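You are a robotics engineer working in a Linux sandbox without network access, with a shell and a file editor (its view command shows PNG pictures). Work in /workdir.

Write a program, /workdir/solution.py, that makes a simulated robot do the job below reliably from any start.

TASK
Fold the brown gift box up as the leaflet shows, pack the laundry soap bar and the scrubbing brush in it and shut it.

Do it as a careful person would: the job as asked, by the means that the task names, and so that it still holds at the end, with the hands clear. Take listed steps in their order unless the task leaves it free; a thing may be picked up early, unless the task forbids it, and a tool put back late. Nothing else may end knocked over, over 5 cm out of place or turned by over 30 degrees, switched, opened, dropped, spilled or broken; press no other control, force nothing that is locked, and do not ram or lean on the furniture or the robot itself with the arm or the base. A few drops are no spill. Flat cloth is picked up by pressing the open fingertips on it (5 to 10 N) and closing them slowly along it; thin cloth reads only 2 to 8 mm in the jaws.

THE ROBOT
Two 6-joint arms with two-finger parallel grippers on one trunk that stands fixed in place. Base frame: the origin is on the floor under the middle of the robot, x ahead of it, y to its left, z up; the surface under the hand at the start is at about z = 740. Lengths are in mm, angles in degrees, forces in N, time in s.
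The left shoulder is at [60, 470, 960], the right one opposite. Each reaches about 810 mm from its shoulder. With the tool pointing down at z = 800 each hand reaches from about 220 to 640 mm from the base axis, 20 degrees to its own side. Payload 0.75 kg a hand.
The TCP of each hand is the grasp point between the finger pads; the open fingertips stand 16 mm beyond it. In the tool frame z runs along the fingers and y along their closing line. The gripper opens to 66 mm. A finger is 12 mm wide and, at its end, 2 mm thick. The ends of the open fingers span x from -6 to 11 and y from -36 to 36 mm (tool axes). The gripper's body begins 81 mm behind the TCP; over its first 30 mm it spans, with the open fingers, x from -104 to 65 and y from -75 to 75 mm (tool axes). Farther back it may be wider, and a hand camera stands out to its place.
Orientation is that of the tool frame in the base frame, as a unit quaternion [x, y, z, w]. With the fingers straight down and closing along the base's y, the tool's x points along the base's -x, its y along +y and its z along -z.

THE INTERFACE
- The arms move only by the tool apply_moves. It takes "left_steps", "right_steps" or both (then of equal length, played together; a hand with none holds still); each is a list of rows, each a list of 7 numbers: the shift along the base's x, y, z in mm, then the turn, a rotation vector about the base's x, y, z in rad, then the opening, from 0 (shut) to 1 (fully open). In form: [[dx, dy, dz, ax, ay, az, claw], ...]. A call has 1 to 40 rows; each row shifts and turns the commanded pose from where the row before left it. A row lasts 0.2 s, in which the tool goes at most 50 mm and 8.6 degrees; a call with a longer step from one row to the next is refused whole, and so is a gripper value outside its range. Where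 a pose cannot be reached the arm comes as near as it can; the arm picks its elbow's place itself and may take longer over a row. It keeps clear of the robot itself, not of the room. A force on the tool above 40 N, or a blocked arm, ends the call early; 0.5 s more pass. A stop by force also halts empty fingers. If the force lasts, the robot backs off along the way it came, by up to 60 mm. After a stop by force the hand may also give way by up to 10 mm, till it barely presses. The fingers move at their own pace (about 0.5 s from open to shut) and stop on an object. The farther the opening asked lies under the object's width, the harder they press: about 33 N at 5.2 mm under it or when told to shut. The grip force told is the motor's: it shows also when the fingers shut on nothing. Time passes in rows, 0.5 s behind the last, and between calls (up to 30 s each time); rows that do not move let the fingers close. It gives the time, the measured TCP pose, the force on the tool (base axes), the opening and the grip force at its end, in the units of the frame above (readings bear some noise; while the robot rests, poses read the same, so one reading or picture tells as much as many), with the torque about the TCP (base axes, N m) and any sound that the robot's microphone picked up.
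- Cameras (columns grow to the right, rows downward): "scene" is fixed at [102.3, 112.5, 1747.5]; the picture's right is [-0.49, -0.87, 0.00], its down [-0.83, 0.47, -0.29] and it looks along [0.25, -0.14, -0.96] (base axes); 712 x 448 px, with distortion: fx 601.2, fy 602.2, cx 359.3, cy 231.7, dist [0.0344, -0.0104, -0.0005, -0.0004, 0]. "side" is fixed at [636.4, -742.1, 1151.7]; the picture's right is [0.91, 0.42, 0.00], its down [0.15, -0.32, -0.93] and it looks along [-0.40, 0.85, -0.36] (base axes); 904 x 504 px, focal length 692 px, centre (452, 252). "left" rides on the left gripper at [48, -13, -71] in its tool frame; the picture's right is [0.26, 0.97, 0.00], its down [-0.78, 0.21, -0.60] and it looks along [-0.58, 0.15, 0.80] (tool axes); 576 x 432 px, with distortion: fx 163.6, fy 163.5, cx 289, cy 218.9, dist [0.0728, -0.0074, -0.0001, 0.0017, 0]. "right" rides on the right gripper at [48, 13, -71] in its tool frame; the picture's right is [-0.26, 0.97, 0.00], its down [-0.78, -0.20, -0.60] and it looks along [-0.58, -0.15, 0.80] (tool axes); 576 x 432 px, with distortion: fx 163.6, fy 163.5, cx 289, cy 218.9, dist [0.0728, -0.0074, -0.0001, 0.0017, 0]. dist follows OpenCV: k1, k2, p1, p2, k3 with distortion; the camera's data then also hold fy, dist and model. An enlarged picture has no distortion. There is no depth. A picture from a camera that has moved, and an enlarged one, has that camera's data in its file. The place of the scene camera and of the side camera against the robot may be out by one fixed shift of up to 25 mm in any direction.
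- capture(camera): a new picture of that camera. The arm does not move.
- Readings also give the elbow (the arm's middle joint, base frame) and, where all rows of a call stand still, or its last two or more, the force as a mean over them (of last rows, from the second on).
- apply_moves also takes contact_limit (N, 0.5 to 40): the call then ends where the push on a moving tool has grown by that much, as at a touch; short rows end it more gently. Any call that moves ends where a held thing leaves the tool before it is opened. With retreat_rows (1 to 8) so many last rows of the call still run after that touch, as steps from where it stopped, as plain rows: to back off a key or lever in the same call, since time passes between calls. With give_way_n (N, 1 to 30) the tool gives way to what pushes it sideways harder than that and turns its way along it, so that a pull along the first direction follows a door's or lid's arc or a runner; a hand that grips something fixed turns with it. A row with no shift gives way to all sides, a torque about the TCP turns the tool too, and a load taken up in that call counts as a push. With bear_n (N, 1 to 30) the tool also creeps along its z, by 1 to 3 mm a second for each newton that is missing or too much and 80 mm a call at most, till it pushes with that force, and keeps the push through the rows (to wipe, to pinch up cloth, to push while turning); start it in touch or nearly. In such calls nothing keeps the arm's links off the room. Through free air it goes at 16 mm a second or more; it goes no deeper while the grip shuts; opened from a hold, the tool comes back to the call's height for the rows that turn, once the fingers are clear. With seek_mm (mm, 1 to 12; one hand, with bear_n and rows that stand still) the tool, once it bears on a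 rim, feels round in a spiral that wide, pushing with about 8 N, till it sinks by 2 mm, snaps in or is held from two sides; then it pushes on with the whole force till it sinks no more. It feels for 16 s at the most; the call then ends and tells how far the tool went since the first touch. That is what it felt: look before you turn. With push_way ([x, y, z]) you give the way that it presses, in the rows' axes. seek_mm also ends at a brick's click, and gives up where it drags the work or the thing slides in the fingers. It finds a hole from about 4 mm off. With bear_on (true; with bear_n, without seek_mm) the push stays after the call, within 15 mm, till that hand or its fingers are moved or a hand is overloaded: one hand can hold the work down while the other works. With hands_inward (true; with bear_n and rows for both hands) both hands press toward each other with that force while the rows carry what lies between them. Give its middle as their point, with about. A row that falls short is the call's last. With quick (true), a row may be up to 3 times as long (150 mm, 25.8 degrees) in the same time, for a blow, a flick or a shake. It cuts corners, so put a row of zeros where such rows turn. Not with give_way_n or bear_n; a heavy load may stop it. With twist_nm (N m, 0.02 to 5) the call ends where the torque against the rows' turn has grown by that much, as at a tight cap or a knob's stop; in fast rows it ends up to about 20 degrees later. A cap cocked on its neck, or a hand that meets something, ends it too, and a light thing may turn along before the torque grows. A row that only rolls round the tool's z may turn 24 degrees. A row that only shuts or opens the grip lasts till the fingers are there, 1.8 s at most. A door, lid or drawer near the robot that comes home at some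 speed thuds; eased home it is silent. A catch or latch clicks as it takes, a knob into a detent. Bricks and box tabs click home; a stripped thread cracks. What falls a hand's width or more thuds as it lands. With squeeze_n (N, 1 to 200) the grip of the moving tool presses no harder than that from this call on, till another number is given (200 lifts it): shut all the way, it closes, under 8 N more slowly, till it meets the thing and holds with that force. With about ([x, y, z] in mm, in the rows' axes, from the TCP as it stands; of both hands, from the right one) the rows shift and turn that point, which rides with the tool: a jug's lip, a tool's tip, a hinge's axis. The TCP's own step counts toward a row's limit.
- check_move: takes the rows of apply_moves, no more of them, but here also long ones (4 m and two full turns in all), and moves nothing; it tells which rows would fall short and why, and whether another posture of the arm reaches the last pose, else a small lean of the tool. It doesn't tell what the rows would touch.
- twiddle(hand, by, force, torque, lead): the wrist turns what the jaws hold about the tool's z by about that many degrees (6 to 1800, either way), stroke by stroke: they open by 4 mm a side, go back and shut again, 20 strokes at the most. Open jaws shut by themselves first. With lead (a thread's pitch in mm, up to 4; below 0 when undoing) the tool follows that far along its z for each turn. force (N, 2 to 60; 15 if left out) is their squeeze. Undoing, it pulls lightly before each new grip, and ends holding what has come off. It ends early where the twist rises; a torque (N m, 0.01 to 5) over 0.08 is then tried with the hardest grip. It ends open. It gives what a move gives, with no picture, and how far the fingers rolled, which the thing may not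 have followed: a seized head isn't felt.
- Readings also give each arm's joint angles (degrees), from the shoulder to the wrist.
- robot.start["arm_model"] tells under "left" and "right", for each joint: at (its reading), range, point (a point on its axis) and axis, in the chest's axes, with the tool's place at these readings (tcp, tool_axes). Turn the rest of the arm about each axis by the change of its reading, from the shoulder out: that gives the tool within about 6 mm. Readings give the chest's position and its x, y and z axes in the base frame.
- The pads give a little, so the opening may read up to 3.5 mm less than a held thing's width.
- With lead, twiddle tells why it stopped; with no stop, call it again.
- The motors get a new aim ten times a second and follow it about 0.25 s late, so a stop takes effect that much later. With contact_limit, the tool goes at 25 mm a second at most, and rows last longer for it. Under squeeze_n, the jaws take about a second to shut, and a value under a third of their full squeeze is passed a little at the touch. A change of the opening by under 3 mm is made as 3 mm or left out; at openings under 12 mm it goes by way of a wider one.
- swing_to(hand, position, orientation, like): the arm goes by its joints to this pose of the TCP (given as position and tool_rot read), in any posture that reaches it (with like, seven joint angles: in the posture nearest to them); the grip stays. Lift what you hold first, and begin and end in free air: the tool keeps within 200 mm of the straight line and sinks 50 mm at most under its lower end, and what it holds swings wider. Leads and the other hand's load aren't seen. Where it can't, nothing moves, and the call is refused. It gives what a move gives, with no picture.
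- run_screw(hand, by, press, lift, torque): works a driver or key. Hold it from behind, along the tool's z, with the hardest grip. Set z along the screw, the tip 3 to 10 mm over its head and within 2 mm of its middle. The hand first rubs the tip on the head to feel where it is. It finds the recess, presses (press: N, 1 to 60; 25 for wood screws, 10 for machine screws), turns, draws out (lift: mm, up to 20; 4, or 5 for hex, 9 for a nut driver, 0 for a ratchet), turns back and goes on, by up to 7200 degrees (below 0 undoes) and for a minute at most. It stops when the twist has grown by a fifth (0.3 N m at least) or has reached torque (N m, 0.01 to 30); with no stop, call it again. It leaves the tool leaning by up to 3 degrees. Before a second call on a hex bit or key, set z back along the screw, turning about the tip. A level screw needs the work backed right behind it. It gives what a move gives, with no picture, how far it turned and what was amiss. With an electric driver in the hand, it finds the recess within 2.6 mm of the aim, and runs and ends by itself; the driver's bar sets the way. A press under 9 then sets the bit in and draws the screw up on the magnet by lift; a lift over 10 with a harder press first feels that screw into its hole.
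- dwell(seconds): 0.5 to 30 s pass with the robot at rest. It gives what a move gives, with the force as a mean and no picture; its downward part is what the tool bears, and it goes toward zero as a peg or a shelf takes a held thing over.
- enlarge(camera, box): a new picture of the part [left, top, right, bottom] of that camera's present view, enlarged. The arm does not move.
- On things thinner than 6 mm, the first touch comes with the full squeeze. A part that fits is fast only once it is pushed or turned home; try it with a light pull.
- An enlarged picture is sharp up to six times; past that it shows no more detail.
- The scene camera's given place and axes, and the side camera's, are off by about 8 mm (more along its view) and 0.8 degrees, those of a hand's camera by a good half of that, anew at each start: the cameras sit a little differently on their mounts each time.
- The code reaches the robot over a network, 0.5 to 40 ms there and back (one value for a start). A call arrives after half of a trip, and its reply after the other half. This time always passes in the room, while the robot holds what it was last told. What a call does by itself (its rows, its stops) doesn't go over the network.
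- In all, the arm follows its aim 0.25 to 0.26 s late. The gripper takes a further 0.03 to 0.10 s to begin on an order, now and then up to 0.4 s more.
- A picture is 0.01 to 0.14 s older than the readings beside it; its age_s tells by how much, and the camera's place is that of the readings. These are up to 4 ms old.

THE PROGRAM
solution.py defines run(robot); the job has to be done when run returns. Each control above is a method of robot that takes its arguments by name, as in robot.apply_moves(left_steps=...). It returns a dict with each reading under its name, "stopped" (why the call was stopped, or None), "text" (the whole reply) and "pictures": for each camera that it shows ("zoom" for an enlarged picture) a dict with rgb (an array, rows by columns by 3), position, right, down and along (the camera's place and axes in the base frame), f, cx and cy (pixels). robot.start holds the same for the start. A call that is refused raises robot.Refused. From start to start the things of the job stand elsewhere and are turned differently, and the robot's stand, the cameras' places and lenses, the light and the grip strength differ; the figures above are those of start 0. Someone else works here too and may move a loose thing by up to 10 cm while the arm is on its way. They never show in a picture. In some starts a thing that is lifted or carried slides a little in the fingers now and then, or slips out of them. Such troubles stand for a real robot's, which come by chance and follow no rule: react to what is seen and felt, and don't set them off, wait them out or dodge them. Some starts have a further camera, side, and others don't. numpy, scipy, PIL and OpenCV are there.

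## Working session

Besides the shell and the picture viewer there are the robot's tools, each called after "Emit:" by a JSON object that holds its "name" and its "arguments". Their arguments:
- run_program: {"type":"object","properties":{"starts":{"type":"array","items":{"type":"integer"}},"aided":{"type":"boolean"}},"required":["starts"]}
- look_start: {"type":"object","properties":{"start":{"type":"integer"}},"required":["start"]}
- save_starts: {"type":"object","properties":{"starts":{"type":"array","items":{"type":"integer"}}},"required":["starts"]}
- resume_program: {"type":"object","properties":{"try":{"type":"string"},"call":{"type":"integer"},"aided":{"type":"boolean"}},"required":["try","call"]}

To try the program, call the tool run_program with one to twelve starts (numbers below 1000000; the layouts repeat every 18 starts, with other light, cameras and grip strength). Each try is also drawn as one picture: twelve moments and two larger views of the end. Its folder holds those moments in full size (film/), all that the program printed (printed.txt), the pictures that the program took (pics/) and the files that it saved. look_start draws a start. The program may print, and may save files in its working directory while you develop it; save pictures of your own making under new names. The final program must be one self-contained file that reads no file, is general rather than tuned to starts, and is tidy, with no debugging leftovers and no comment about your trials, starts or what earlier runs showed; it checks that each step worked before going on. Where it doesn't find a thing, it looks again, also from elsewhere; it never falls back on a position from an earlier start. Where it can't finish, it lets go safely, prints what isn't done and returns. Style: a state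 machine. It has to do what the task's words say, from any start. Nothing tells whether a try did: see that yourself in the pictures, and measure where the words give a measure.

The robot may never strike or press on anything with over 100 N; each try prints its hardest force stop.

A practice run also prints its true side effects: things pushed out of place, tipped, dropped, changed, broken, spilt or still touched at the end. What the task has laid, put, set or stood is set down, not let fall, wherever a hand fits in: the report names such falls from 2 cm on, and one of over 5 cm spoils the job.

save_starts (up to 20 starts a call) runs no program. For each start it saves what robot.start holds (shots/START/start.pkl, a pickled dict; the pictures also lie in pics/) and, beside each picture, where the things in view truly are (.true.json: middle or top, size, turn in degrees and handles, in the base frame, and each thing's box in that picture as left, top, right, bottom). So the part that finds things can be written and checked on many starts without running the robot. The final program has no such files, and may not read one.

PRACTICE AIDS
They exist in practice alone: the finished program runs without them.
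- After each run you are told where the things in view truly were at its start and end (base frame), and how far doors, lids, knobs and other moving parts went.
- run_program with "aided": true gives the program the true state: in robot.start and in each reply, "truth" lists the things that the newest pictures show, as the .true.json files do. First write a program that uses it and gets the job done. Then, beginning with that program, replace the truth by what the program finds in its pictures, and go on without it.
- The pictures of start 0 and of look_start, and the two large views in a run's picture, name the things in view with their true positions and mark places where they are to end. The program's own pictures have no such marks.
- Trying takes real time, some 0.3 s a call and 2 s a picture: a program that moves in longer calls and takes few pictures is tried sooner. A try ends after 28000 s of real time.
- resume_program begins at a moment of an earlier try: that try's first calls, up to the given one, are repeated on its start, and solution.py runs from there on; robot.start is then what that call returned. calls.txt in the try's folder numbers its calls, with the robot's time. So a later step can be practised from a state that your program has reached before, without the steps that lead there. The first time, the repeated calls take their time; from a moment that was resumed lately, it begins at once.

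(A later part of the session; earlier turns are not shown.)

```bash
cd /workdir && cat src/m3_plan.py && sed -n 1,330p src/m5_skills.py
```

```text
# ---------------------------------------------------------------- planning

SIZES = {"soap bar": np.array([105.0, 48.0, 28.0]), "brush": np.array([100.0, 44.0, 31.0])}
LEAFLET = np.array([(x, y, z) for x, z in ((0, 0), (90, 285)) for y in (-215, 215)], float)
LOW_JOINTS = np.array([-170.0, -95.0, 8.0, -160.0, 16.0, -162.0])
HIGH_JOINTS = np.array([170.0, 66.0, 165.0, 160.0, 120.0, 162.0])
LONGEST_STRETCH = 585.0
HOVER = 90.0
BODY_BERTH = 33.0  # the arms refuse to come nearer to the robot's body
TRIFLING, EASY, BEARABLE = 1.2, 3.0, 4.0  # costs of plans
PARKED = {"left": np.array([12.0, -25.0, 115.0, 0.0, 80.0, 0.0]), "right": np.array([12.0, -25.0, 115.0, 0.0, 80.0, 0.0])}


@dataclass
class World:
    """What is known of the room. The x of `edge` and of `leaflet` points away from the robot."""
    box: Frame
    edge: Frame
    leaflet: Frame
    things: dict
    angles: dict
    ends: tuple = (-np.inf, np.inf)  # of the table, along the y of `edge`
    failed: tuple = ()  # hands and poses from which a step went wrong

    def distance(self, points, skip=(), berth=BODY_BERTH):
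        """Distance from points to the robot's platform and trunk (less a berth), the leaflet and the loose things."""
        nearest = np.minimum(cuboid_distance(points, *PLATFORM), np.hypot(points[..., 0], points[..., 1]) - TRUNK_RADIUS) - berth
        local = self.leaflet.inverse()(points)
        nearest = np.minimum(nearest, np.maximum(0.3 * local[..., 2] - 0.95 * local[..., 0], abs(local[..., 1]) - 260))
        for name, frame in self.things.items():
            if name not in skip:
                size = SIZES[name]
                nearest = np.minimum(nearest, cuboid_distance(frame.inverse()(points), size * (-0.5, -0.5, 0),
                                                              size * (0.5, 0.5, 1)))
        return nearest

    def room(self, points):
        """Distance from points to anything but the arms."""
        to_box = box_distance(self.box.inverse()(points), self.angles)
        return np.minimum(np.minimum(self.distance(points), to_box), points[..., 2] - TABLE_Z)


@dataclass
class Way:
    """One way in which a hand may do its part of a step, as key poses in the box frame."""
    cost: float
    keys: list
    style: object = None


class Choice:
    """Ways with equally many key poses, less those that would run into the table or the box."""

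    def __init__(self, ways, stages, touched=()):
        tcp = np.array([[key.tcp for key in way.keys] for way in ways])
        rot = np.array([[key.rot for key in way.keys] for way in ways])
        width = np.array([[key.width for key in way.keys] for way in ways])
        balls = hand_balls(tcp, rot, width)
        fingers, body = balls[..., :FINGER_COUNT, :], balls[..., FINGER_COUNT:, :]
        room = (body[..., 2] - HAND_RADII[FINGER_COUNT:]).min((1, 2)) - 8
        for key, angles in stages:
            room = np.minimum(room, (box_distance(body[:, key], angles) - HAND_RADII[FINGER_COUNT:]).min(1) - 8)
            room = np.minimum(room, (box_distance(fingers[:, key], angles, touched) - HAND_RADII[:FINGER_COUNT]).min(1))
        keep = np.flatnonzero(room > 0)
        self.ways = [ways[i] for i in keep]
        self.tcp, self.rot, self.width = tcp[keep], rot[keep], width[keep]
        self.cost = np.array([way.cost for way in self.ways]) + np.maximum(0, 1 - room[keep] / 6)

    def within_reach(self, hand, world, touched=()):
        """The numbers of the ways that this arm can go, with their costs and the arm's spheres."""
        tcp, rot = world.box(self.tcp), world.box.rot @ self.rot
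        q, stretch, _, _ = arm_inverse(hand, tcp, rot)
        slack = np.minimum(q - LOW_JOINTS, HIGH_JOINTS - q).min((1, 2))
        stretch = stretch.max(1)
        smooth = abs(np.diff(q, axis=1)).max((1, 2)) < 120
        found = np.flatnonzero((slack > 0) & (stretch < LONGEST_STRETCH) & smooth)
        balls = arm_balls(hand, tcp[found], rot[found], self.width[found])
        room = (world.distance(balls, touched) - ARM_RADII).min((1, 2))
        cost = (self.cost[found] + np.maximum(0, 1 - slack[found] / 15) + np.maximum(0, stretch[found] - 545) / 40
                + np.maximum(0, 1 - room / 30))
        for who, pose in world.failed:
            alike = (np.linalg.norm(tcp[found, 0] - pose.tcp, axis=1) < 12) & (abs(rot[found, 0] - pose.rot).max((1, 2)) < 0.12)
            cost += 0.7 * alike * (who == hand)
        free = room > 8
        return found[free], cost[free], balls[free]


@functools.cache
def tool_turns(leans, azimuths, rolls):
    """Orientations of the tool that point down, upright or leaning, each with its lean."""
    return [(lean, tool_axes(turn(Z, azimuth) @ (sind(lean), 0, -cosd(lean)), Y) @ turn(Z, roll))
            for lean in leans for azimuth in range(0, 360, azimuths if lean else 360) for roll in range(0, 360, rolls)]


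def anchor_ways(spots, leans=(0, 15, 28, 40), azimuths=30, rolls=45):
    """Shut fingers that press on one of these spots."""
    return [Way((lean / 35) ** 2, [tip_at(spot + Z * (HOVER - 20), rot), tip_at(spot, rot)], spot)
            for spot in spots for lean, rot in tool_turns(leans, azimuths, rolls)]


@dataclass
class Plan:
    """Which hand works in which way, and how the other one holds the box meanwhile."""
    cost: float
    hand: str
    way: Way
    anchor: Way = None


def crowding(gaps):
    """What it costs that the arms come this near to each other."""
    return np.where(gaps > 12, np.maximum(0, 45 - gaps) / 15, np.inf)


def best_plan(step, world, enough=0.0):
    """The cheapest plan for a step, or the first whose cost is low enough, or None."""
    best = None
    for hand in HANDS:
        numbers, costs, balls = step.work.within_reach(hand, world, step.touched)
        if len(numbers) and step.anchors:
            holds, hold_costs, hold_balls = step.anchors.within_reach(OTHER[hand], world, step.touched)
            spots = np.array([step.anchors.ways[i].style for i in holds]).reshape(-1, 3)
            hold_costs = hold_costs + np.where(world.edge.inverse()(world.box(spots))[:, 0] > 25, 0, np.inf)
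        for i in np.argsort(costs)[:12]:
            way = step.work.ways[numbers[i]]
            bound = best.cost if best else 12.0
            if costs[i] >= bound or (cost := costs[i] + step.surcharge(hand, way, world)) >= bound:
                continue
            if not step.anchors:
                best = Plan(cost, hand, way)
                continue
            totals = cost + hold_costs + step.anchor_cost(way, spots)
            order = np.argsort(totals)
            for first in range(0, len(order), 60):
                some = order[first:first + 60]
                if totals[some[0]] >= bound:
                    break
                hovering, pressing = hold_balls[some, 0], hold_balls[some, 1]
                paid = totals[some] + crowding(np.minimum(arm_gap(balls[i, [0, -1]], hovering), arm_gap(balls[i], pressing)))
                if paid.min() < bound:
                    bound = paid.min()
                    best = Plan(bound, hand, way, step.anchors.ways[holds[some[paid.argmin()]]])
            if best and best.cost <= enough:
                return best
    return best


def plan_cost(step, world):
    plan = best_plan(step, world, enough=TRIFLING)
    return max(TRIFLING, plan.cost) if plan and plan.cost < BEARABLE else 2 * BEARABLE


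def joint_line(hand, start, end, count):
    """Poses along a straight line between two sets of joint angles and openings."""
    return [posed(hand, q) for q in np.linspace(start, end, count)]


def find_route(world, starts, goals, busy, laden):
    """Pairs of postures through which both arms get from their starts to their goals without touching anything."""
    stops = {}
    for hand in HANDS:
        raised = [pose.shifted(Z * 110) for pose in (starts[hand], goals[hand])]
        stops[hand] = [posture(hand, starts[hand]), posture(hand, goals[hand]), np.append(PARKED[hand], goals[hand].width)]
        stops[hand] += [posture(hand, pose) for pose in raised if arm_inverse(hand, pose.tcp, pose.rot)[1] < 600]
        if hand == busy:
            del stops[hand][2:]

    @functools.cache
    def sweep(hand, a, b):
        poses = joint_line(hand, stops[hand][a], stops[hand][b], 16)
        balls = np.array([arm_balls(hand, pose.tcp, pose.rot, pose.width) for pose in poses])
        room = (world.room(balls) - ARM_RADII).min(1)
        if hand == laden:
            load = np.array([pose.tip() + np.outer((-32, 0, 32), pose.rot[:, 0]) for pose in poses])
            room = np.minimum(room, world.room(load).min(1) - 28)
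        return balls, room

    def is_free(here, there):
        (left, left_room), (right, right_room) = (sweep(hand, a, b) for hand, a, b in zip(HANDS, here, there))
        between = np.array([arm_gap(one, other[None])[0] for one, other in zip(left, right)])
        return all(room.min() > min(30, room[0] - 4, room[-1] - 4) and room[1:-1].min() > min(8, room[0] - 4)
                   for room in (left_room, right_room, between))

    def duration(here, there):
        return 15 + max(abs(stops[hand][a] - stops[hand][b])[:6].max() for hand, a, b in zip(HANDS, here, there))

    pairs = list(itertools.product(*(range(len(stops[hand])) for hand in HANDS)))
    queue, reached = [(0.0, [(0, 0)])], set()
    while queue:
        time, route = heapq.heappop(queue)
        if route[-1] in reached or (len(route) > 1 and not is_free(*route[-2:])):
            continue
        if route[-1] == (1, 1):
            return [{hand: stops[hand][i] for hand, i in zip(HANDS, pair)} for pair in route]
        reached.add(route[-1])
        for pair in pairs:
            heapq.heappush(queue, (time + duration(route[-1], pair), route + [pair]))
    raise Trouble("no free way for the arms")


def travel(rig, world, goals, busy=None, laden=None):
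    """Takes the hands through free air to their goals. A hand without one comes back if it makes way; a busy one stays."""
    starts = {hand: rig.pose(hand) if hand == busy else rig.aim[hand] for hand in HANDS}
    route = find_route(world, starts, {**starts, **goals}, busy, laden)
    paths = {hand: [] for hand in HANDS if hand != busy}
    for here, there in zip(route, route[1:]):
        count = 1
        for hand in paths:
            poses = joint_line(hand, here[hand], there[hand], 9)
            for a, b in zip(poses, poses[1:]):
                spin = np.degrees(np.linalg.norm(to_rotvec(b.rot @ a.rot.T)))
                count = max(count, 8 * np.linalg.norm(b.tcp - a.tcp) / 42, 8 * spin / 7.8)
        for hand in paths:
            paths[hand] += joint_line(hand, here[hand], there[hand], int(count) + 2)[1:]
    rig.move(paths, step=25.0 if laden else 49.0, angle=8.5)


# ---------------------------------------------------------------- the steps of folding

ANCHOR_PRESS = 22.0
SIDEWAYS = (-34, -22, -10, 0, 10, 22, 34)


@dataclass
class Hinge:
    """A crease that lies on the table, with the length of board beyond it."""
    out: np.ndarray
    at: float
    length: float

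    @property
    def along(self):
        return np.cross(Z, self.out)

    @property
    def axis(self):
        return np.cross(self.out, Z)

    def radial(self, angle):
        return self.out * cosd(angle) + Z * sind(angle)

    def point(self, angle, radius, offset):
        return self.out * self.at + self.along * offset + Z * BOARD / 2 + self.radial(angle) * radius

    def facing(self, finger, lean, sideways):
        """The tool's orientation with that finger's pad facing the crease, leaning back from it and sideways."""
        return turn(self.out, sideways) @ tool_axes(-self.out * sind(lean) - Z * cosd(lean), self.out * finger)


def hinge_of(name):
    return Hinge(PANELS[name].out, PANELS[name].at, PANELS[name].length)


def edge_of(name, angles):
    """The middle of a panel's outer edge."""
    panel = PANELS[name]
    return panel_frames(angles)[name](panel.out * (panel.at + panel.length))


def grid(xs, ys):
    return [np.array([x, y, BOARD]) for x in xs for y in ys]


class Step:
    """Something that one hand does to the box, mostly while the other hand pins the blank to the table."""
    touched = ()
    anchors = None
    push = 5.0
    result = {}

    def surcharge(self, hand, way, world):
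        """What a way costs beyond its own poses."""
        return 0.0

    def worked(self, angles):
        return all(angles[name] > 0.45 * angle for name, angle in self.result.items() if angle > 0)

    def approach(self, plan, world):
        """The poses from which the hands begin."""
        goals = {plan.hand: plan.way.keys[0].seen_from(world.box)}
        if plan.anchor:
            goals[OTHER[plan.hand]] = plan.anchor.keys[0].seen_from(world.box)
        return goals

    def look(self, job, plan):
        job.glance([OTHER[plan.hand] if plan.anchor else plan.hand])

    def anchor_cost(self, way, spots):
        """An anchor off the line of the push lets the blank swing round."""
        torque = self.push * abs(spots @ self.hinge.along - way.style.offset) / 1000
        return np.where(torque < 0.75, (torque / 0.45) ** 2, np.inf)

    def pin(self, job, plan, preload):
        """Presses the other hand's shut fingers on the blank, braced against the coming push. Returns the box's place."""
        hand, box = OTHER[plan.hand], job.world.box
        job.rig.press_on(hand, plan.anchor.keys[-1].seen_from(box), box.rot @ preload - ANCHOR_PRESS * Z)
        return job.glance([plan.hand], slid=3.0)

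    def unpin(self, job, plan):
        job.rig.lift_off(OTHER[plan.hand], HOVER - 20)


@dataclass
class Grip:
    """How the working finger stands to a crease."""
    finger: int
    offset: float
    rot: np.ndarray
    lean: float = 0.0
    top: float = 0.0


class Nick(Step):
    """Bends a flat panel for the first time, so that its edge stays off the table.

    One finger presses on the board behind the crease, the other pinches the panel's edge, and the hand tips over.
    """
    BEND = 33.0
    FIRST_LEAN = 6.0
    PRESS = 27.0
    SQUEEZE = 14.0

    def __init__(self, name, angles, offsets):
        self.name, self.hinge, self.touched = name, hinge_of(name), [name, PANELS[name].parent]
        self.result = {name: 12.0}
        hinge, ways = self.hinge, []
        for offset, finger, sideways in itertools.product(offsets, (1, -1), SIDEWAYS):
            grip = Grip(finger, offset, hinge.facing(finger, self.FIRST_LEAN, sideways))
            landed = tip_at(hinge.point(0, (hinge.length + JAW) / 2 + 0.7, offset) - Z * BOARD / 2, grip.rot, JAW, finger)
            level = swung(landed, finger, hinge.axis, self.FIRST_LEAN - 2.5)
            bent = [swung(level, -finger, hinge.axis, a) for a in (self.BEND / 2, self.BEND)]
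            ways.append(Way((sideways / 22) ** 2 + abs(offset) / 200, [landed.shifted(Z * HOVER), landed, *bent], grip))
        self.work = Choice(ways, [(1, angles), (3, {**angles, name: self.BEND})], self.touched)

    def surcharge(self, hand, way, world):
        """The outer finger needs the table under it."""
        return 0.0 if world.edge.inverse()(world.box(way.keys[1].tip(way.style.finger)))[0] > 15 else np.inf

    def perform(self, job, plan):
        rig, hand, finger = job.rig, plan.hand, plan.way.style.finger
        box = job.world.box
        axis, inward = box.rot @ self.hinge.axis, -box.rot @ self.hinge.out
        landing = plan.way.keys[1].seen_from(box)
        for _ in range(3):
            rig.press_on(hand, landing, -20 * Z)
            self.level(job, plan, axis)
            rig.push(hand, inward * 4)
            rig.go(hand, rig.aim[hand].opened(0), stuck=True, squeeze_n=self.SQUEEZE)
            pinch = rig.pose(hand)
            job.note(f"pinched {pinch.width:.1f}")
            if not self.hinge.length - 20 < pinch.width < self.hinge.length - 1:
                break
            # The inner finger stands on the panel itself; the outer one has found the edge.
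            self.let_go(rig, hand, finger)
            landing = tip_at(pinch.tip(finger) - inward * 3.5, turn(axis, -2) @ pinch.rot, JAW, finger)
        else:
            raise Trouble(f"no pinch across the crease of the {self.name}")
        for bend in (6, 7, 7, 7, 6):
            if rig.pose(hand).width < self.hinge.length - 8:
                break
            pinch = swung(rig.aim[hand].opened(rig.pose(hand).width), -finger, axis, bend)
            rig.go(hand, rig.sprung(hand, pinch, -0.6 * Z * (self.PRESS + rig.effort(hand)[2])).opened(0), angle=2.5, stuck=True)
            job.note(f"bent {rig.pose(hand).width:.1f}")
        self.let_go(rig, hand, finger)
        rig.go(hand, rig.aim[hand].shifted(Z * 45), step=25)

    def let_go(self, rig, hand, finger):
        """Eases the grip and the press, and opens fully only when the inner finger is off the board."""
        here = rig.pose(hand)
        eased = tip_at(here.tip(-finger), here.rot, min(JAW, here.width + 5), -finger)
        rig.go(hand, eased, eased.shifted(Z * 12), step=14, squeeze_n=200)
        rig.go(hand, tip_at(here.tip(-finger) + Z * 14, here.rot, JAW, -finger))

    def level(self, job, plan, axis):
        """Tips the pressing hand until the inner finger bears the load and the outer one just clears the table."""
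        rig, hand, finger = job.rig, plan.hand, plan.way.style.finger
        floor = None
        for _ in range(18):
            press = -rig.effort(hand)[2]
            balance = np.clip(rig.moment(hand) @ axis / max(press, 10) / (JAW / 2000), -1, 1)
            outer = rig.pose(hand).tip(finger)[2]
            if balance > -0.25:
                floor = outer
            job.note(f"level out {outer:.2f} bal {balance:.2f}")
            if floor is None:
                stride = -1.2
            elif balance > -0.65:
                stride = 1.2 if balance > 0.5 else 0.5
            elif outer - floor > 0.6:
                stride = 0.2 - (outer - floor)
            else:
                return
            tipped = swung(rig.aim[hand], finger * balance, axis, stride)
            rig.go(hand, rig.sprung(hand, tipped, Z * 0.5 * (press - self.PRESS)), stuck=True)
        raise Trouble("the fingers did not come level")


class Fold(Step):
    """Gets a finger under a panel's raised edge and bends it over, so far that it stands when it has sprung back."""
    OPENING = 30.0
    TOE_IN = 6.0
    DEPTH = 11.0
    push = 7.0

    def __init__(self, name, angles, offsets, spots, top=165.0, press=29.0):
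        self.name, self.top, self.press = name, top, press
        self.result = {name: 0.57 * top - 7.5}
        self.result.update({ear: -35.0 for ear in EARS if PANELS[ear].parent == name})
        self.hinge, self.touched = self.crease(angles)
        self.start = np.clip(np.degrees(np.arcsin(self.edge_height(angles) / self.hinge.length)), 4, 70)
        bends, ways = np.linspace(45, top, 4), []
        for offset, finger, lean, sideways in itertools.product(offsets, (1, -1), (16, 24, 32), SIDEWAYS):
            grip = Grip(finger, offset, self.hinge.facing(finger, lean, sideways), lean)
            outside = self.on_arc(grip, self.start).shifted(self.hinge.out * 20)
            keys = [outside.shifted(Z * HOVER), outside, *(self.on_arc(grip, a) for a in bends)]
            ways.append(Way((sideways / 34) ** 2 + ((lean - 24) / 14) ** 2, keys, grip))
        stages = [{**angles, name: a} for a in bends]
        self.work = Choice(ways, [(1, angles), *enumerate(stages, 2)], self.touched)
        self.anchors = Choice(anchor_ways(lying(spots, angles)), [(1, stage) for stage in stages[1:]])

    def crease(self, angles):
        return hinge_of(self.name), [self.name]

    def edge_height(self, angles):
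        return min(edge_of(self.name, angles)[2], self.hinge.length)

    def on_arc(self, grip, angle):
        """While the panel is low its edge rests on the pad; then the fingertip bears on its face."""
        slope = max(90 - grip.lean - self.TOE_IN, angle)
        edge = self.hinge.point(angle, self.hinge.length, grip.offset)
        depth = min(self.DEPTH, (edge[2] - 4) / sind(slope)) if angle < 90 else self.DEPTH
        return tip_at(edge - self.hinge.radial(slope) * depth, grip.rot, self.OPENING, grip.finger)

    def force_at(self, angle):
        """Across the panel to bend it, and toward the crease to keep the hold while the panel is low."""
        return self.hinge.radial(angle + 90) * 300 / self.hinge.length - self.hinge.radial(angle) * np.interp(angle, (15, 80), (7, 0))

    def sweep(self, job, plan, angles):
        box = job.world.box
        path = [(self.on_arc(plan.way.style, a).seen_from(box), box.rot @ self.force_at(a)) for a in angles]
        job.rig.follow({plan.hand: path}, most=6, note=job.note)

    def perform(self, job, plan):
        rig, hand = job.rig, plan.hand
        box = self.pin(job, plan, self.hinge.out * 4)
        rig.go(hand, plan.way.keys[1].seen_from(box), step=25)
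        rig.go(hand, self.on_arc(plan.way.style, self.start).shifted(self.hinge.out * 11).seen_from(box))
        rig.settle(hand, within=1.2)
        rig.go(hand, self.on_arc(plan.way.style, self.start).shifted(-self.hinge.out * 2).seen_from(box), step=7)
        reach = min(self.top, 150)
        self.sweep(job, plan, [self.start + 4, *np.linspace(self.start + 16, reach, int((reach - self.start) / 26) + 2)])
        if self.press:
            for share in (0.6, 0.85, 1, 1):
                rig.hold_force(hand, box.rot @ self.hinge.radial(self.top + 85) * self.press * share, tries=1)
                job.note("press")
        back = [self.on_arc(plan.way.style, a).seen_from(box) for a in np.linspace(reach, self.result[self.name] - 9, 4)]
        rig.go(hand, *back, back[-1].shifted(Z * 45 + box.rot @ self.hinge.out * 15), step=20)
        self.unpin(job, plan)


class StandSide(Fold):
    """Pushes a side upright again. Tucking its ears leaves it leaning outward."""
    push = 3.0

    def __init__(self, name, angles, spots):
        super().__init__(name, angles, (-30, 0, 30), spots, top=94.0, press=0.0)
        self.result = {name: 85.0}


class RaiseFront(Fold):
    """Lifts the front wall, with the wall top and the inner wall on it, until it stands against the sides."""

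    def __init__(self, angles):
        spots = grid((-55, -25, 0, 25, 55), (-10, 20, 45))
        super().__init__("front wall", angles, (-20, 0, 20), spots, top=92.0, press=0.0)

    def crease(self, angles):
        reach = np.linalg.norm(edge_of("inner wall", angles)[1:] + (76.5, 0))
        return Hinge(-Y, 76.5, reach), ROLL

    def edge_height(self, angles):
        return min(edge_of("inner wall", angles)[2], self.hinge.length)


@functools.cache
def ear_frame(name, angle, side_angle):
    return panel_frames({PANELS[name].parent: side_angle, name: angle})[name]


class TuckEar(Step):
    """Sweeps an ear round until it nearly lies against its side, so that it stays turned in.

    A push on the ear's top edge tips the side over, so the finger leans such that its tip pushes, low down.
    """
    RADIUS = 45.0
    HEIGHT = 18.0
    TOP = 55.8
    LAST = 172.0

    def __init__(self, name, angles):
        side = PANELS[name].parent
        self.name, self.touched, self.result = name, [name, side], {name: 88.0, side: 72.0}
        self.up, self.away, self.side_angle = PANELS[side].out, PANELS[name].out, angles[side]
        self.start, ways = angles[name] - 17, []
        normals = np.array([ear_frame(name, a, 88.0).rot[:, 2] for a in (5, 55)])
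        inside = ear_frame(name, min(0, angles[name]), self.side_angle).inverse()
        for (lean, rot), finger in itertools.product(tool_turns((10, 19, 28), 30, 20), (1, -1)):
            low = (FINGER_EDGES * (1, finger, 1) @ rot.T @ normals.T).max() < 0.04 or self.start > 30
            for tilt in (0, 20, 36) if low and finger * rot[:, 1] @ normals[0] < -0.6 else ():
                grip = Grip(finger, 0.0, rot, tilt)
                first, *rest = (self.on_arc(grip, a) for a in (self.start, 45, 90, 130, self.LAST))
                if min(inside(first.tip(-finger) - rot[:, 2] * above)[2] for above in (0, 38)) > 12:
                    cost = (lean / 26) ** 2 + tilt / 90 + (70 - self.yielded(grip)) / 20
                    ways.append(Way(cost, [first.shifted(Z * 75), first, *rest], grip))
        self.work = Choice(ways, [(key, {**angles, side: 80}) for key in range(1, 6)], self.touched)
        spots = lying(grid(-self.up[0] * np.array([0, 25, 50]), (-105, -50, -25, 0, 25, 50, 105)), angles)
        self.anchors = Choice(anchor_ways(spots), [(1, angles), (1, {**angles, name: 90})])

    def tool_at(self, grip, angle):
        """The hand leans outward at first, and may tilt inward as the ear comes round."""
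        return turn(np.cross(self.up, Z), np.interp(angle, (60, 150), (0, grip.lean))) @ grip.rot

    def yielded(self, grip):
        """The angle to which the side gives way in the end, until only the fingertip bears on the ear."""
        edges = FINGER_EDGES * (1, grip.finger, 1) @ self.tool_at(grip, self.LAST).T
        return float(np.clip(np.round(np.degrees(np.arctan2(edges[:, 2], edges @ self.up)).min() - 2), 48, 68))

    def frame(self, grip, angle):
        side_angle = np.interp(angle, (0, 70, 110, 150), (self.side_angle, 89, 84, self.yielded(grip)))
        return ear_frame(self.name, angle, side_angle)

    def on_arc(self, grip, angle):
        """The pose in which the finger just touches the ear at this angle."""
        frame, tool, height = self.frame(grip, angle), self.tool_at(grip, angle), self.HEIGHT
        rot = (frame.rot.T @ tool) * (1, grip.finger, 1)
        tips, edges = FINGER_CORNERS @ rot.T, FINGER_EDGES @ rot.T
        tops = tips + edges * ((self.TOP - height - tips @ self.up) / (edges @ self.up))[:, None]
        tip = self.up * (91.5 + height) + self.away * (73.2 + self.RADIUS) - Z * max(tips[:, 2].max(), tops[:, 2].max())
        return tip_at(frame(tip), tool, np.interp(angle, (0, 60, 115, 150), (JAW, 40, 36, 14)), grip.finger)

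    def anchor_cost(self, way, spots):
        return (np.linalg.norm(spots - self.up * 91.5 - self.away * 73.2, axis=1) / 220) ** 2 + (abs(spots[:, 1]) > 76)

    def perform(self, job, plan):
        rig, hand, grip = job.rig, plan.hand, plan.way.style
```

```bash
cd /workdir && sed -n 330,648p src/m5_skills.py
```

```text
        rig, hand, grip = job.rig, plan.hand, plan.way.style
        box = self.pin(job, plan, np.zeros(3))
        rig.go(hand, plan.way.keys[1].seen_from(box), step=25)
        rig.settle(hand, within=3, tries=1)
        angles = np.linspace(self.start, self.LAST, int((self.LAST - self.start) / 28) + 2)[1:]
        path = [(self.on_arc(grip, a).seen_from(box), box.rot @ self.frame(grip, a).rot[:, 2] * 3) for a in (*angles, self.LAST)]
        rig.follow({hand: path}, most=4, note=job.note)
        back = [self.on_arc(grip, a).seen_from(box) for a in (140, 115, 95)]
        rig.go(hand, *back, back[-1].shifted(Z * 65), step=20)
        self.unpin(job, plan)


RIDGE = np.array([0.0, -71.0, 61.0])
FRONT = [*ROLL, *EARS[:2]]


def ridge_ways(leans, most_across):
    """Shut fingers that press on the top of the front wall, with their breadth across it."""
    ways = anchor_ways([RIDGE + X * x for x in (-72, -50, -25, 0, 25, 50, 72)], leans, 30, 30)
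    return [way for way in ways if abs(way.keys[1].rot[1, 0]) > 0.55 and abs(way.keys[1].rot[1, 2]) < sind(most_across)]


class PressTabs(Step):
    """Presses the rolled wall down and rocks it a little, so that its tabs click into their slots."""
    name = "tabs"
    touched = FRONT
    result = {"front wall": 90.0, "wall top": 90.0, "inner wall": 90.0, "tabs": 1}
    PRESS = 24.0

    def __init__(self, angles):
        self.work = Choice(ridge_ways((0, 14, 27, 38), 24), [(1, angles)], self.touched)

    def rock(self, job, hand):
        for push in (-5, 10, -10, 10, -5):
            job.rig.push(hand, job.world.box.rot @ Y * push)
        job.note("rocked")
        job.rig.lift_off(hand, HOVER - 20)

    def check(self, job):
        if "click" not in job.rig.heard:
            raise Trouble("the tabs did not click")

    def perform(self, job, plan):
        job.rig.press_on(plan.hand, plan.way.keys[1].seen_from(job.world.box), -self.PRESS * Z)
        self.rock(job, plan.hand)
        self.check(job)


class RollOver(Step):
    """Rolls the inner wall over the front ears and pinches it to the front wall, while the other hand presses it home."""
    # The leading fingertip's y and z, the tool's lean and opening, and the push along y and z.
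    OVER = [(-135, 80, 25, 30, 1, 0), (-110, 95, 25, 30, 3, 0), (-80, 100, 25, 30, 4, 0), (-62, 98, 22, 34, 4, -1),
            (-45, 89, 15, 42, 2, -3), (-33, 76, 8, 52, 0, -4), (-27, 60, 3, 60, 0, -6)]
    AGAIN = [(-76, 72, 32, 66, 0, 0), (-52, 79, 32, 66, 3, 0), (-34, 81, 30, 66, 4, 0), (-20, 77, 24, 66, 4, 0),
             (-17, 63, 12, 64, 3, -3)]
    DOWN = [(-27, 47, 0, 60, -1, -6), (-30, 35, 0, 58, -3, -5), (-37, 25, 0, 50, -4, -4), (-46, 17, 0, 42, -5, -2),
            (-54, 14, 0, 34, -6, 0)]
    name = "inner wall"
    touched = FRONT
    push = 8.0
    pinched = {"front wall": 90.0, "wall top": 70.0, "inner wall": 110.0}
    result = PressTabs.result

    def __init__(self, angles):
        self.hinge, rolled = hinge_of("front wall"), {**angles, **self.pinched}
        if angles["wall top"] + angles["inner wall"] > 70:
            self.path = np.array(self.AGAIN + self.DOWN, float)
        else:
            self.path = np.array(self.OVER + self.DOWN, float)
            leaning = self.hinge.length * (self.hinge.radial(min(angles["front wall"], 90)) - Z)
            self.path[:2, :2] += np.outer((1, 0.67), leaning[1:])
        ways = []
        for offset, finger, sideways in itertools.product((-52, -30, 30, 52), (1, -1), SIDEWAYS[1:-1]):
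            grip = Grip(finger, offset, None, sideways)
            keys = [self.at(grip, *self.path[row, :4]) for row in (0, 2, -6, -3, -1)]
            ways.append(Way((sideways / 26) ** 2, [keys[0].shifted(Z * 65), *keys], grip))
        self.work = Choice(ways, [(1, angles), (4, rolled), (5, rolled)], self.touched)
        spots = lying(grid((-55, -25, 0, 25, 55), (20, 45, 100, 120)), angles)
        self.anchors = Choice(anchor_ways(spots), [(1, {**angles, "front wall": 90.0}), (1, rolled)])
        self.tabs = PressTabs(rolled)

    def at(self, grip, y, z, lean, width):
        return tip_at(np.array([grip.offset, y, z]), self.hinge.facing(grip.finger, lean, grip.lean), width, -grip.finger)

    def anchor_cost(self, way, spots):
        return super().anchor_cost(way, spots) + 0.5 * (spots[:, 1] > 76)

    def presser(self, hand, way, world):
        """The cost and the way of the other hand's press on the ridge beside the pinch."""
        pinch = self.at(way.style, -68, 12, 0, 20).seen_from(world.box)
        mine = arm_balls(hand, pinch.tcp + np.outer((0, 70), Z), np.array([pinch.rot] * 2), np.array([20, 60]))
        numbers, costs, balls = self.tabs.work.within_reach(OTHER[hand], world)
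        costs = np.append(costs + crowding(arm_gap(mine, balls).min(1)), np.inf)
        return costs.min(), self.tabs.work.ways[numbers[costs.argmin()]] if costs.min() < np.inf else None

    def surcharge(self, hand, way, world):
        return self.presser(hand, way, world)[0] / 2

    def perform(self, job, plan):
        rig, hand, other, grip = job.rig, plan.hand, OTHER[plan.hand], plan.way.style
        press = self.presser(hand, plan.way, job.world)[1]
        box = self.pin(job, plan, -Y * 3)
        rig.go(hand, plan.way.keys[1].seen_from(box), step=25)
        rig.settle(hand, within=3, tries=1)
        path = [(self.at(grip, *row[:4]).seen_from(box), box.rot @ (0, *row[4:])) for row in self.path[1:]]
        rig.follow({hand: path}, most=6, note=job.note)
        rig.go(hand, rig.sprung(hand, self.at(grip, -60, 14, 0, 18).seen_from(box), box.rot @ (0, -4, 2)).opened(0), step=12)
        for force in ((-7, 5), (-3, 2), (-11, 6), (-4, 2), (-13, 7)):
            rig.hold_force(hand, box.rot @ (0, *force), tries=1, within=0)
            job.note(f"pinch {rig.pose(hand).width:.1f}")
            if rig.pose(hand).width < 10:
                break
        rig.hold_force(hand, -4 * Z, tries=1)
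        self.unpin(job, plan)
        job.expect(self.pinched)
        travel(rig, job.world, {other: press.keys[0].seen_from(box)}, busy=hand)
        rig.settle(other, within=3, tries=1)
        box = job.glance([other], slid=3.0)
        rig.press_on(other, press.keys[1].seen_from(box), -self.tabs.PRESS * Z)
        job.note("pressed")
        here = rig.pose(hand)
        rig.go(hand, *[rig.aim[hand].opened(here.width + 5)] * 2, stuck=True)
        job.note("eased")
        rig.go(hand, here.opened(26))
        self.tabs.rock(job, other)
        wide = tip_at(here.tip(grip.finger) + box.rot @ (0, -9, 3), here.rot, 30 if "click" in rig.heard else 60, grip.finger)
        rig.go(hand, wide, wide.shifted(Z * 75), step=16)
        self.tabs.check(job)


class RaiseBack(Step):
    """Takes a standing wing between the fingers, and draws the lid and the back wall up by it."""
    name = "back wall"
    touched = WINGS
    result = {"back wall": 32.0, "lid": 0.0}
    TOP, RELEASE = 86.0, 46.0

    def __init__(self, angles):
        self.angles, self.start, ways = angles, max(0.0, angles["back wall"]), []
        turns = np.linspace(self.start, self.TOP, 4)
        for side, finger, inward, first, last in itertools.product((-1, 1), (1, -1), (-6, 2, 10), (-30, -10, 10, 30), (30, 36, 42)):
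            grip = Grip(finger, side, turn(Y, -side * inward) @ tool_axes(-Z, X * finger), first, last)
            keys = [self.at(grip, a, 34) for a in turns]
            cost = ((inward - 4) / 14) ** 2 + (first + 30) / 120 + (42 - last) / 30
            ways.append(Way(cost, [keys[0].shifted(Z * 65), *keys, self.clear(grip)], grip))
        stages = [self.stage(a) for a in turns]
        self.work = Choice(ways, enumerate(stages, 1), self.touched)
        spots = grid((-55, -30, 0, 30, 55), (-38, -12, 14))
        self.anchors = Choice(anchor_ways(spots, (0, 12, 22, 32), rolls=30), [(0, self.stage(self.RELEASE)), (1, stages[-1])])

    def stage(self, angle):
        """The lid's crease gives a little, so that the hand never pulls the boards straight."""
        return {**self.angles, "back wall": angle, "lid": self.angles["lid"] + 6 * (angle - self.start) / (self.TOP - self.start)}

    def at(self, grip, angle, width):
        """The hand leans less than the wing turns; the wing pivots between the fingertips."""
        wing = panel_frames(self.stage(angle))[WINGS[grip.offset > 0]]
        rot = turn(X, np.interp(angle, (0, self.TOP), (grip.lean, grip.top))) @ grip.rot
        return tip_at(wing((grip.offset * 120, 190, BOARD / 2 + 2)), rot, width)

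    def clear(self, grip):
        return self.at(grip, self.RELEASE, 30).shifted((0, -25, 40))

    def anchor_cost(self, way, spots):
        return (14 - spots[:, 1]) / 80

    def perform(self, job, plan):
        rig, hand, grip = job.rig, plan.hand, plan.way.style
        box = self.pin(job, plan, np.zeros(3))
        rig.go(hand, self.at(grip, self.start, 34).seen_from(box), step=25)
        rig.settle(hand, within=2, tries=1)
        rig.go(hand, *[rig.aim[hand].opened(0)] * 4)
        job.note(f"gripped {rig.pose(hand).width:.1f}")
        for part in (np.linspace(self.start, self.TOP, 10)[1:], np.linspace(self.TOP, self.RELEASE, 5)[1:]):
            rig.go(hand, *(self.at(grip, a, 0).seen_from(box) for a in part), step=20)
            job.note(f"raised {rig.pose(hand).width:.1f}")
        here = rig.aim[hand].opened(30)
        rig.go(hand, here, here, self.clear(grip).seen_from(box), step=20)
        self.unpin(job, plan)


SHUT_CORNERS = np.vstack([FINGER_CORNERS, FINGER_CORNERS * (1, -1, 1)])
SHUT_EDGES = np.vstack([FINGER_EDGES, FINGER_EDGES * (1, -1, 1)])


def slant(rot, toward):
    """By how much the flank of the shut fingers that faces `toward` leans back from the upright."""
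    edges = SHUT_EDGES @ rot.T
    return np.degrees(np.arctan2(-edges @ toward, edges[:, 2])).min()


def corner_at(point, rot, toward):
    """The pose in which that corner of the shut fingertips which lies farthest `toward` is at a point."""
    corners = SHUT_CORNERS @ rot.T
    reach = corners @ toward
    return tip_at(point - corners[reach > reach.max() - 0.7].mean(0), rot)


class ShutLid(Step):
    """One hand pushes the lid over and bears on it. The other holds the box at first, and then turns the flap in.

    Only the flap's spring against the inner wall keeps the lid shut, so it is bent no further than it has to be.
    """
    name = "lid"
    touched = ["lid", "lid flap"]
    result = {"back wall": 90.0, "lid": 90.0, "lid flap": 90.0}
    UNPINNED, POISED, ENTERED = 133.0, 153.0, 165.0  # directions of the lid
    # The lid's direction and the push on it; the y and z of the tucking fingertips, and their push along y and z.
    TUCK = [(153, 2, -90, 82, 1.5, -0.5), (153, 3, -80, 75, 3, 0), (153, 4, -70, 72, 4, 0), (153, 4.5, -61, 70, 5, 0),
            (156, 5, -61, 70, 5, 1), (160, 5, -61, 70, 5, 1), (163, 5, -62, 70, 5, 1), (166, 5, -66, 70, 3, 1)]

    def __init__(self, angles):
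        self.angles, self.hinge, ways = angles, hinge_of("back wall"), []
        self.start = min(angles["back wall"] + angles["lid"], self.UNPINNED - 5)
        turns = np.linspace(self.start, self.POISED, 5)[1:]
        for offset, (lean, rot) in itertools.product((-36, -18, 0, 18, 36), tool_turns((15, 26, 34, 42), 30, 30)):
            if slant(rot, -Y) > max(33 - self.start, 95 - self.start - angles["lid flap"], -10):
                grip = Grip(0, offset, rot, slant(rot, -Y))
                outside = self.on_lid(grip, self.start).shifted(Y * 22)
                keys = [outside.shifted(Z * 60), outside, *(self.on_lid(grip, a) for a in turns)]
                ways.append(Way((lean / 55) ** 2 + abs(offset) / 90 + max(0, 42 - self.start - grip.lean) / 15, keys, grip))
        self.work = Choice(ways, [(1, angles), *enumerate(map(self.stage, turns), 2)], self.touched)
        holds = []
        for x, (lean, rot) in itertools.product((-36, -18, 0, 18, 36), tool_turns((26, 32, 38, 44), 20, 30)):
            pose = corner_at(RIDGE + (x, -2, 0), rot, -Z)
            if 1 < slant(rot, Y) < 14:
                holds.append(Way((lean / 55) ** 2, [pose.shifted((0, -55, 45)), pose], RIDGE + X * x))
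        self.anchors = Choice(holds, [(0, self.stage(self.POISED)), (1, self.stage(self.UNPINNED))], FRONT)

    def stage(self, direction):
        """The creases when the lid points this way. The back wall comes upright before the lid bends much further."""
        upright = min(max(100 + 1.6 * self.angles["lid"], 100, self.start + 5), 135)
        back = np.interp(direction, (self.start, upright), (self.angles["back wall"], 90))
        return {**self.angles, "back wall": back, "lid": direction - back}

    def on_lid(self, grip, direction):
        """At first the lid's edge rests on the flank of the fingers; then their tips bear on its face.

        Once the box stands free they slip toward the crease, or else they would drag it along.
        """
        slope = max(90 - grip.lean, direction)
        edge = panel_frames(self.stage(direction))["lid"]((grip.offset, PANELS["lid flap"].at + BOARD / 2, 0))
        depth = np.interp(direction, (self.UNPINNED - 3, self.POISED), (24, 50))
        return corner_at(edge - self.hinge.radial(slope) * depth, grip.rot, self.hinge.radial(slope + 90))

    def before_flap(self, hold, y, z):
        """The pose in which the tucking fingertips reach in to this y and z, well above the ridge."""
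        pose = corner_at(np.array([hold.style[0], y, z]), hold.keys[1].rot, Y)
        return pose.shifted(Z * max(0, hold.keys[1].tcp[2] + 4 - pose.tcp[2]))

    def anchor_cost(self, way, spots):
        return ((spots[:, 0] - way.style.offset) / 24) ** 2

    def bearing(self, job, direction, force):
        """The pose that takes the lid on from where it was last seen to this direction, and the push there."""
        seen, pose = self.seen
        box, crease = job.world.box, self.hinge.point(90, self.hinge.length, 0)
        tip = crease + turn(self.hinge.axis, direction - seen) @ (box.inverse()(pose.tip()) - crease)
        slip = self.hinge.radial(direction) * 0.3 * max(0, direction - seen)
        return tip_at(box(tip - slip), pose.rot), box.rot @ self.hinge.radial(direction + 95) * force

    def swing_over(self, job, plan):
        rig, hand, other, grip = job.rig, plan.hand, OTHER[plan.hand], plan.way.style
        rig.press_on(other, plan.anchor.keys[1].seen_from(job.world.box), -18 * Z)
        box = job.glance([hand], slid=3.0)
        rig.go(hand, plan.way.keys[1].seen_from(box), step=25)
        rig.settle(hand, within=3, tries=1)
        rig.go(hand, *(self.on_lid(grip, a).seen_from(box) for a in np.linspace(self.start, self.UNPINNED + 3, 14)), step=20)
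        job.note("over")
        here, back = rig.pose(other).opened(0), plan.anchor.keys[0].seen_from(box)
        rig.go(other, here, here.shifted(Z * 8), back, step=14)
        rig.go(hand, *(self.on_lid(grip, a).seen_from(box) for a in (self.UNPINNED + 10, self.POISED)), step=8)
        job.note("down")

    def see_lid(self, job, plan):
        """Looks how far the lid has come, which is about as far as the fingers on it tell."""
        rig, box = job.rig, job.world.box
        lever = box.inverse()(rig.pose(plan.hand).tip()) - self.hinge.point(90, self.hinge.length, 0)
        job.expect({"back wall": 90.0}, doubt=1.5)
        job.expect({"lid": np.degrees(np.arctan2(lever[2], lever[1])) % 360 - 87}, doubt=3.0)
        job.glance([OTHER[plan.hand]], slid=6.0)
        self.seen = job.world.angles["back wall"] + job.world.angles["lid"], rig.pose(plan.hand)

    def tuck_flap(self, job, plan):
        """The flank of the fingers takes the flap's edge in, and then guides it down past the ridge."""
        rig, hand, other, hold = job.rig, plan.hand, OTHER[plan.hand], plan.anchor
        rig.settle(other, within=2, tries=1)
        self.see_lid(job, plan)
        box = job.world.box
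        rig.go(other, self.before_flap(hold, -106, 94).seen_from(box), step=14)
        rig.settle(other, within=2, tries=1)
        job.note(f"poised {self.seen[0]:.0f}")
        on_lid = [self.bearing(job, *row[:2]) for row in self.TUCK]
        on_flap = [(self.before_flap(hold, *row[2:4]).seen_from(box), box.rot @ (0, *row[4:])) for row in self.TUCK]
        rig.follow({hand: on_lid, other: on_flap}, most=3, step=8, note=job.note)
        here = rig.pose(other).opened(0)
        rig.go(other, here.shifted(box.rot @ (0, -14, 4)), hold.keys[0].seen_from(box), step=12)
        job.note("let go")

    def press_home(self, job, plan):
        rig, hand = job.rig, plan.hand
        rig.follow({hand: [self.bearing(job, a, 4) for a in (173, 180)]}, most=3, step=8, note=job.note)
        for _ in range(5):
            if rig.effort(hand)[2] < -14:
                break
            rig.push(hand, -Z * 5)
            job.note("down")
        rig.lift_off(hand, HOVER - 20)

    def perform(self, job, plan):
        for phase in (self.swing_over, self.tuck_flap, self.press_home):
            phase(job, plan)


def lying(spots, angles):
    """Those spots that lie well within a panel that is flat on the table."""
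    frames = panel_frames(angles)
    flat = [PANELS[name].outline for name, frame in frames.items() if frame.rot[2, 2] > cosd(4)]
    return [spot for spot in spots if any(cuboid_distance(spot[:2], o.min(0), o.max(0)) < -8 for o in flat)]
```

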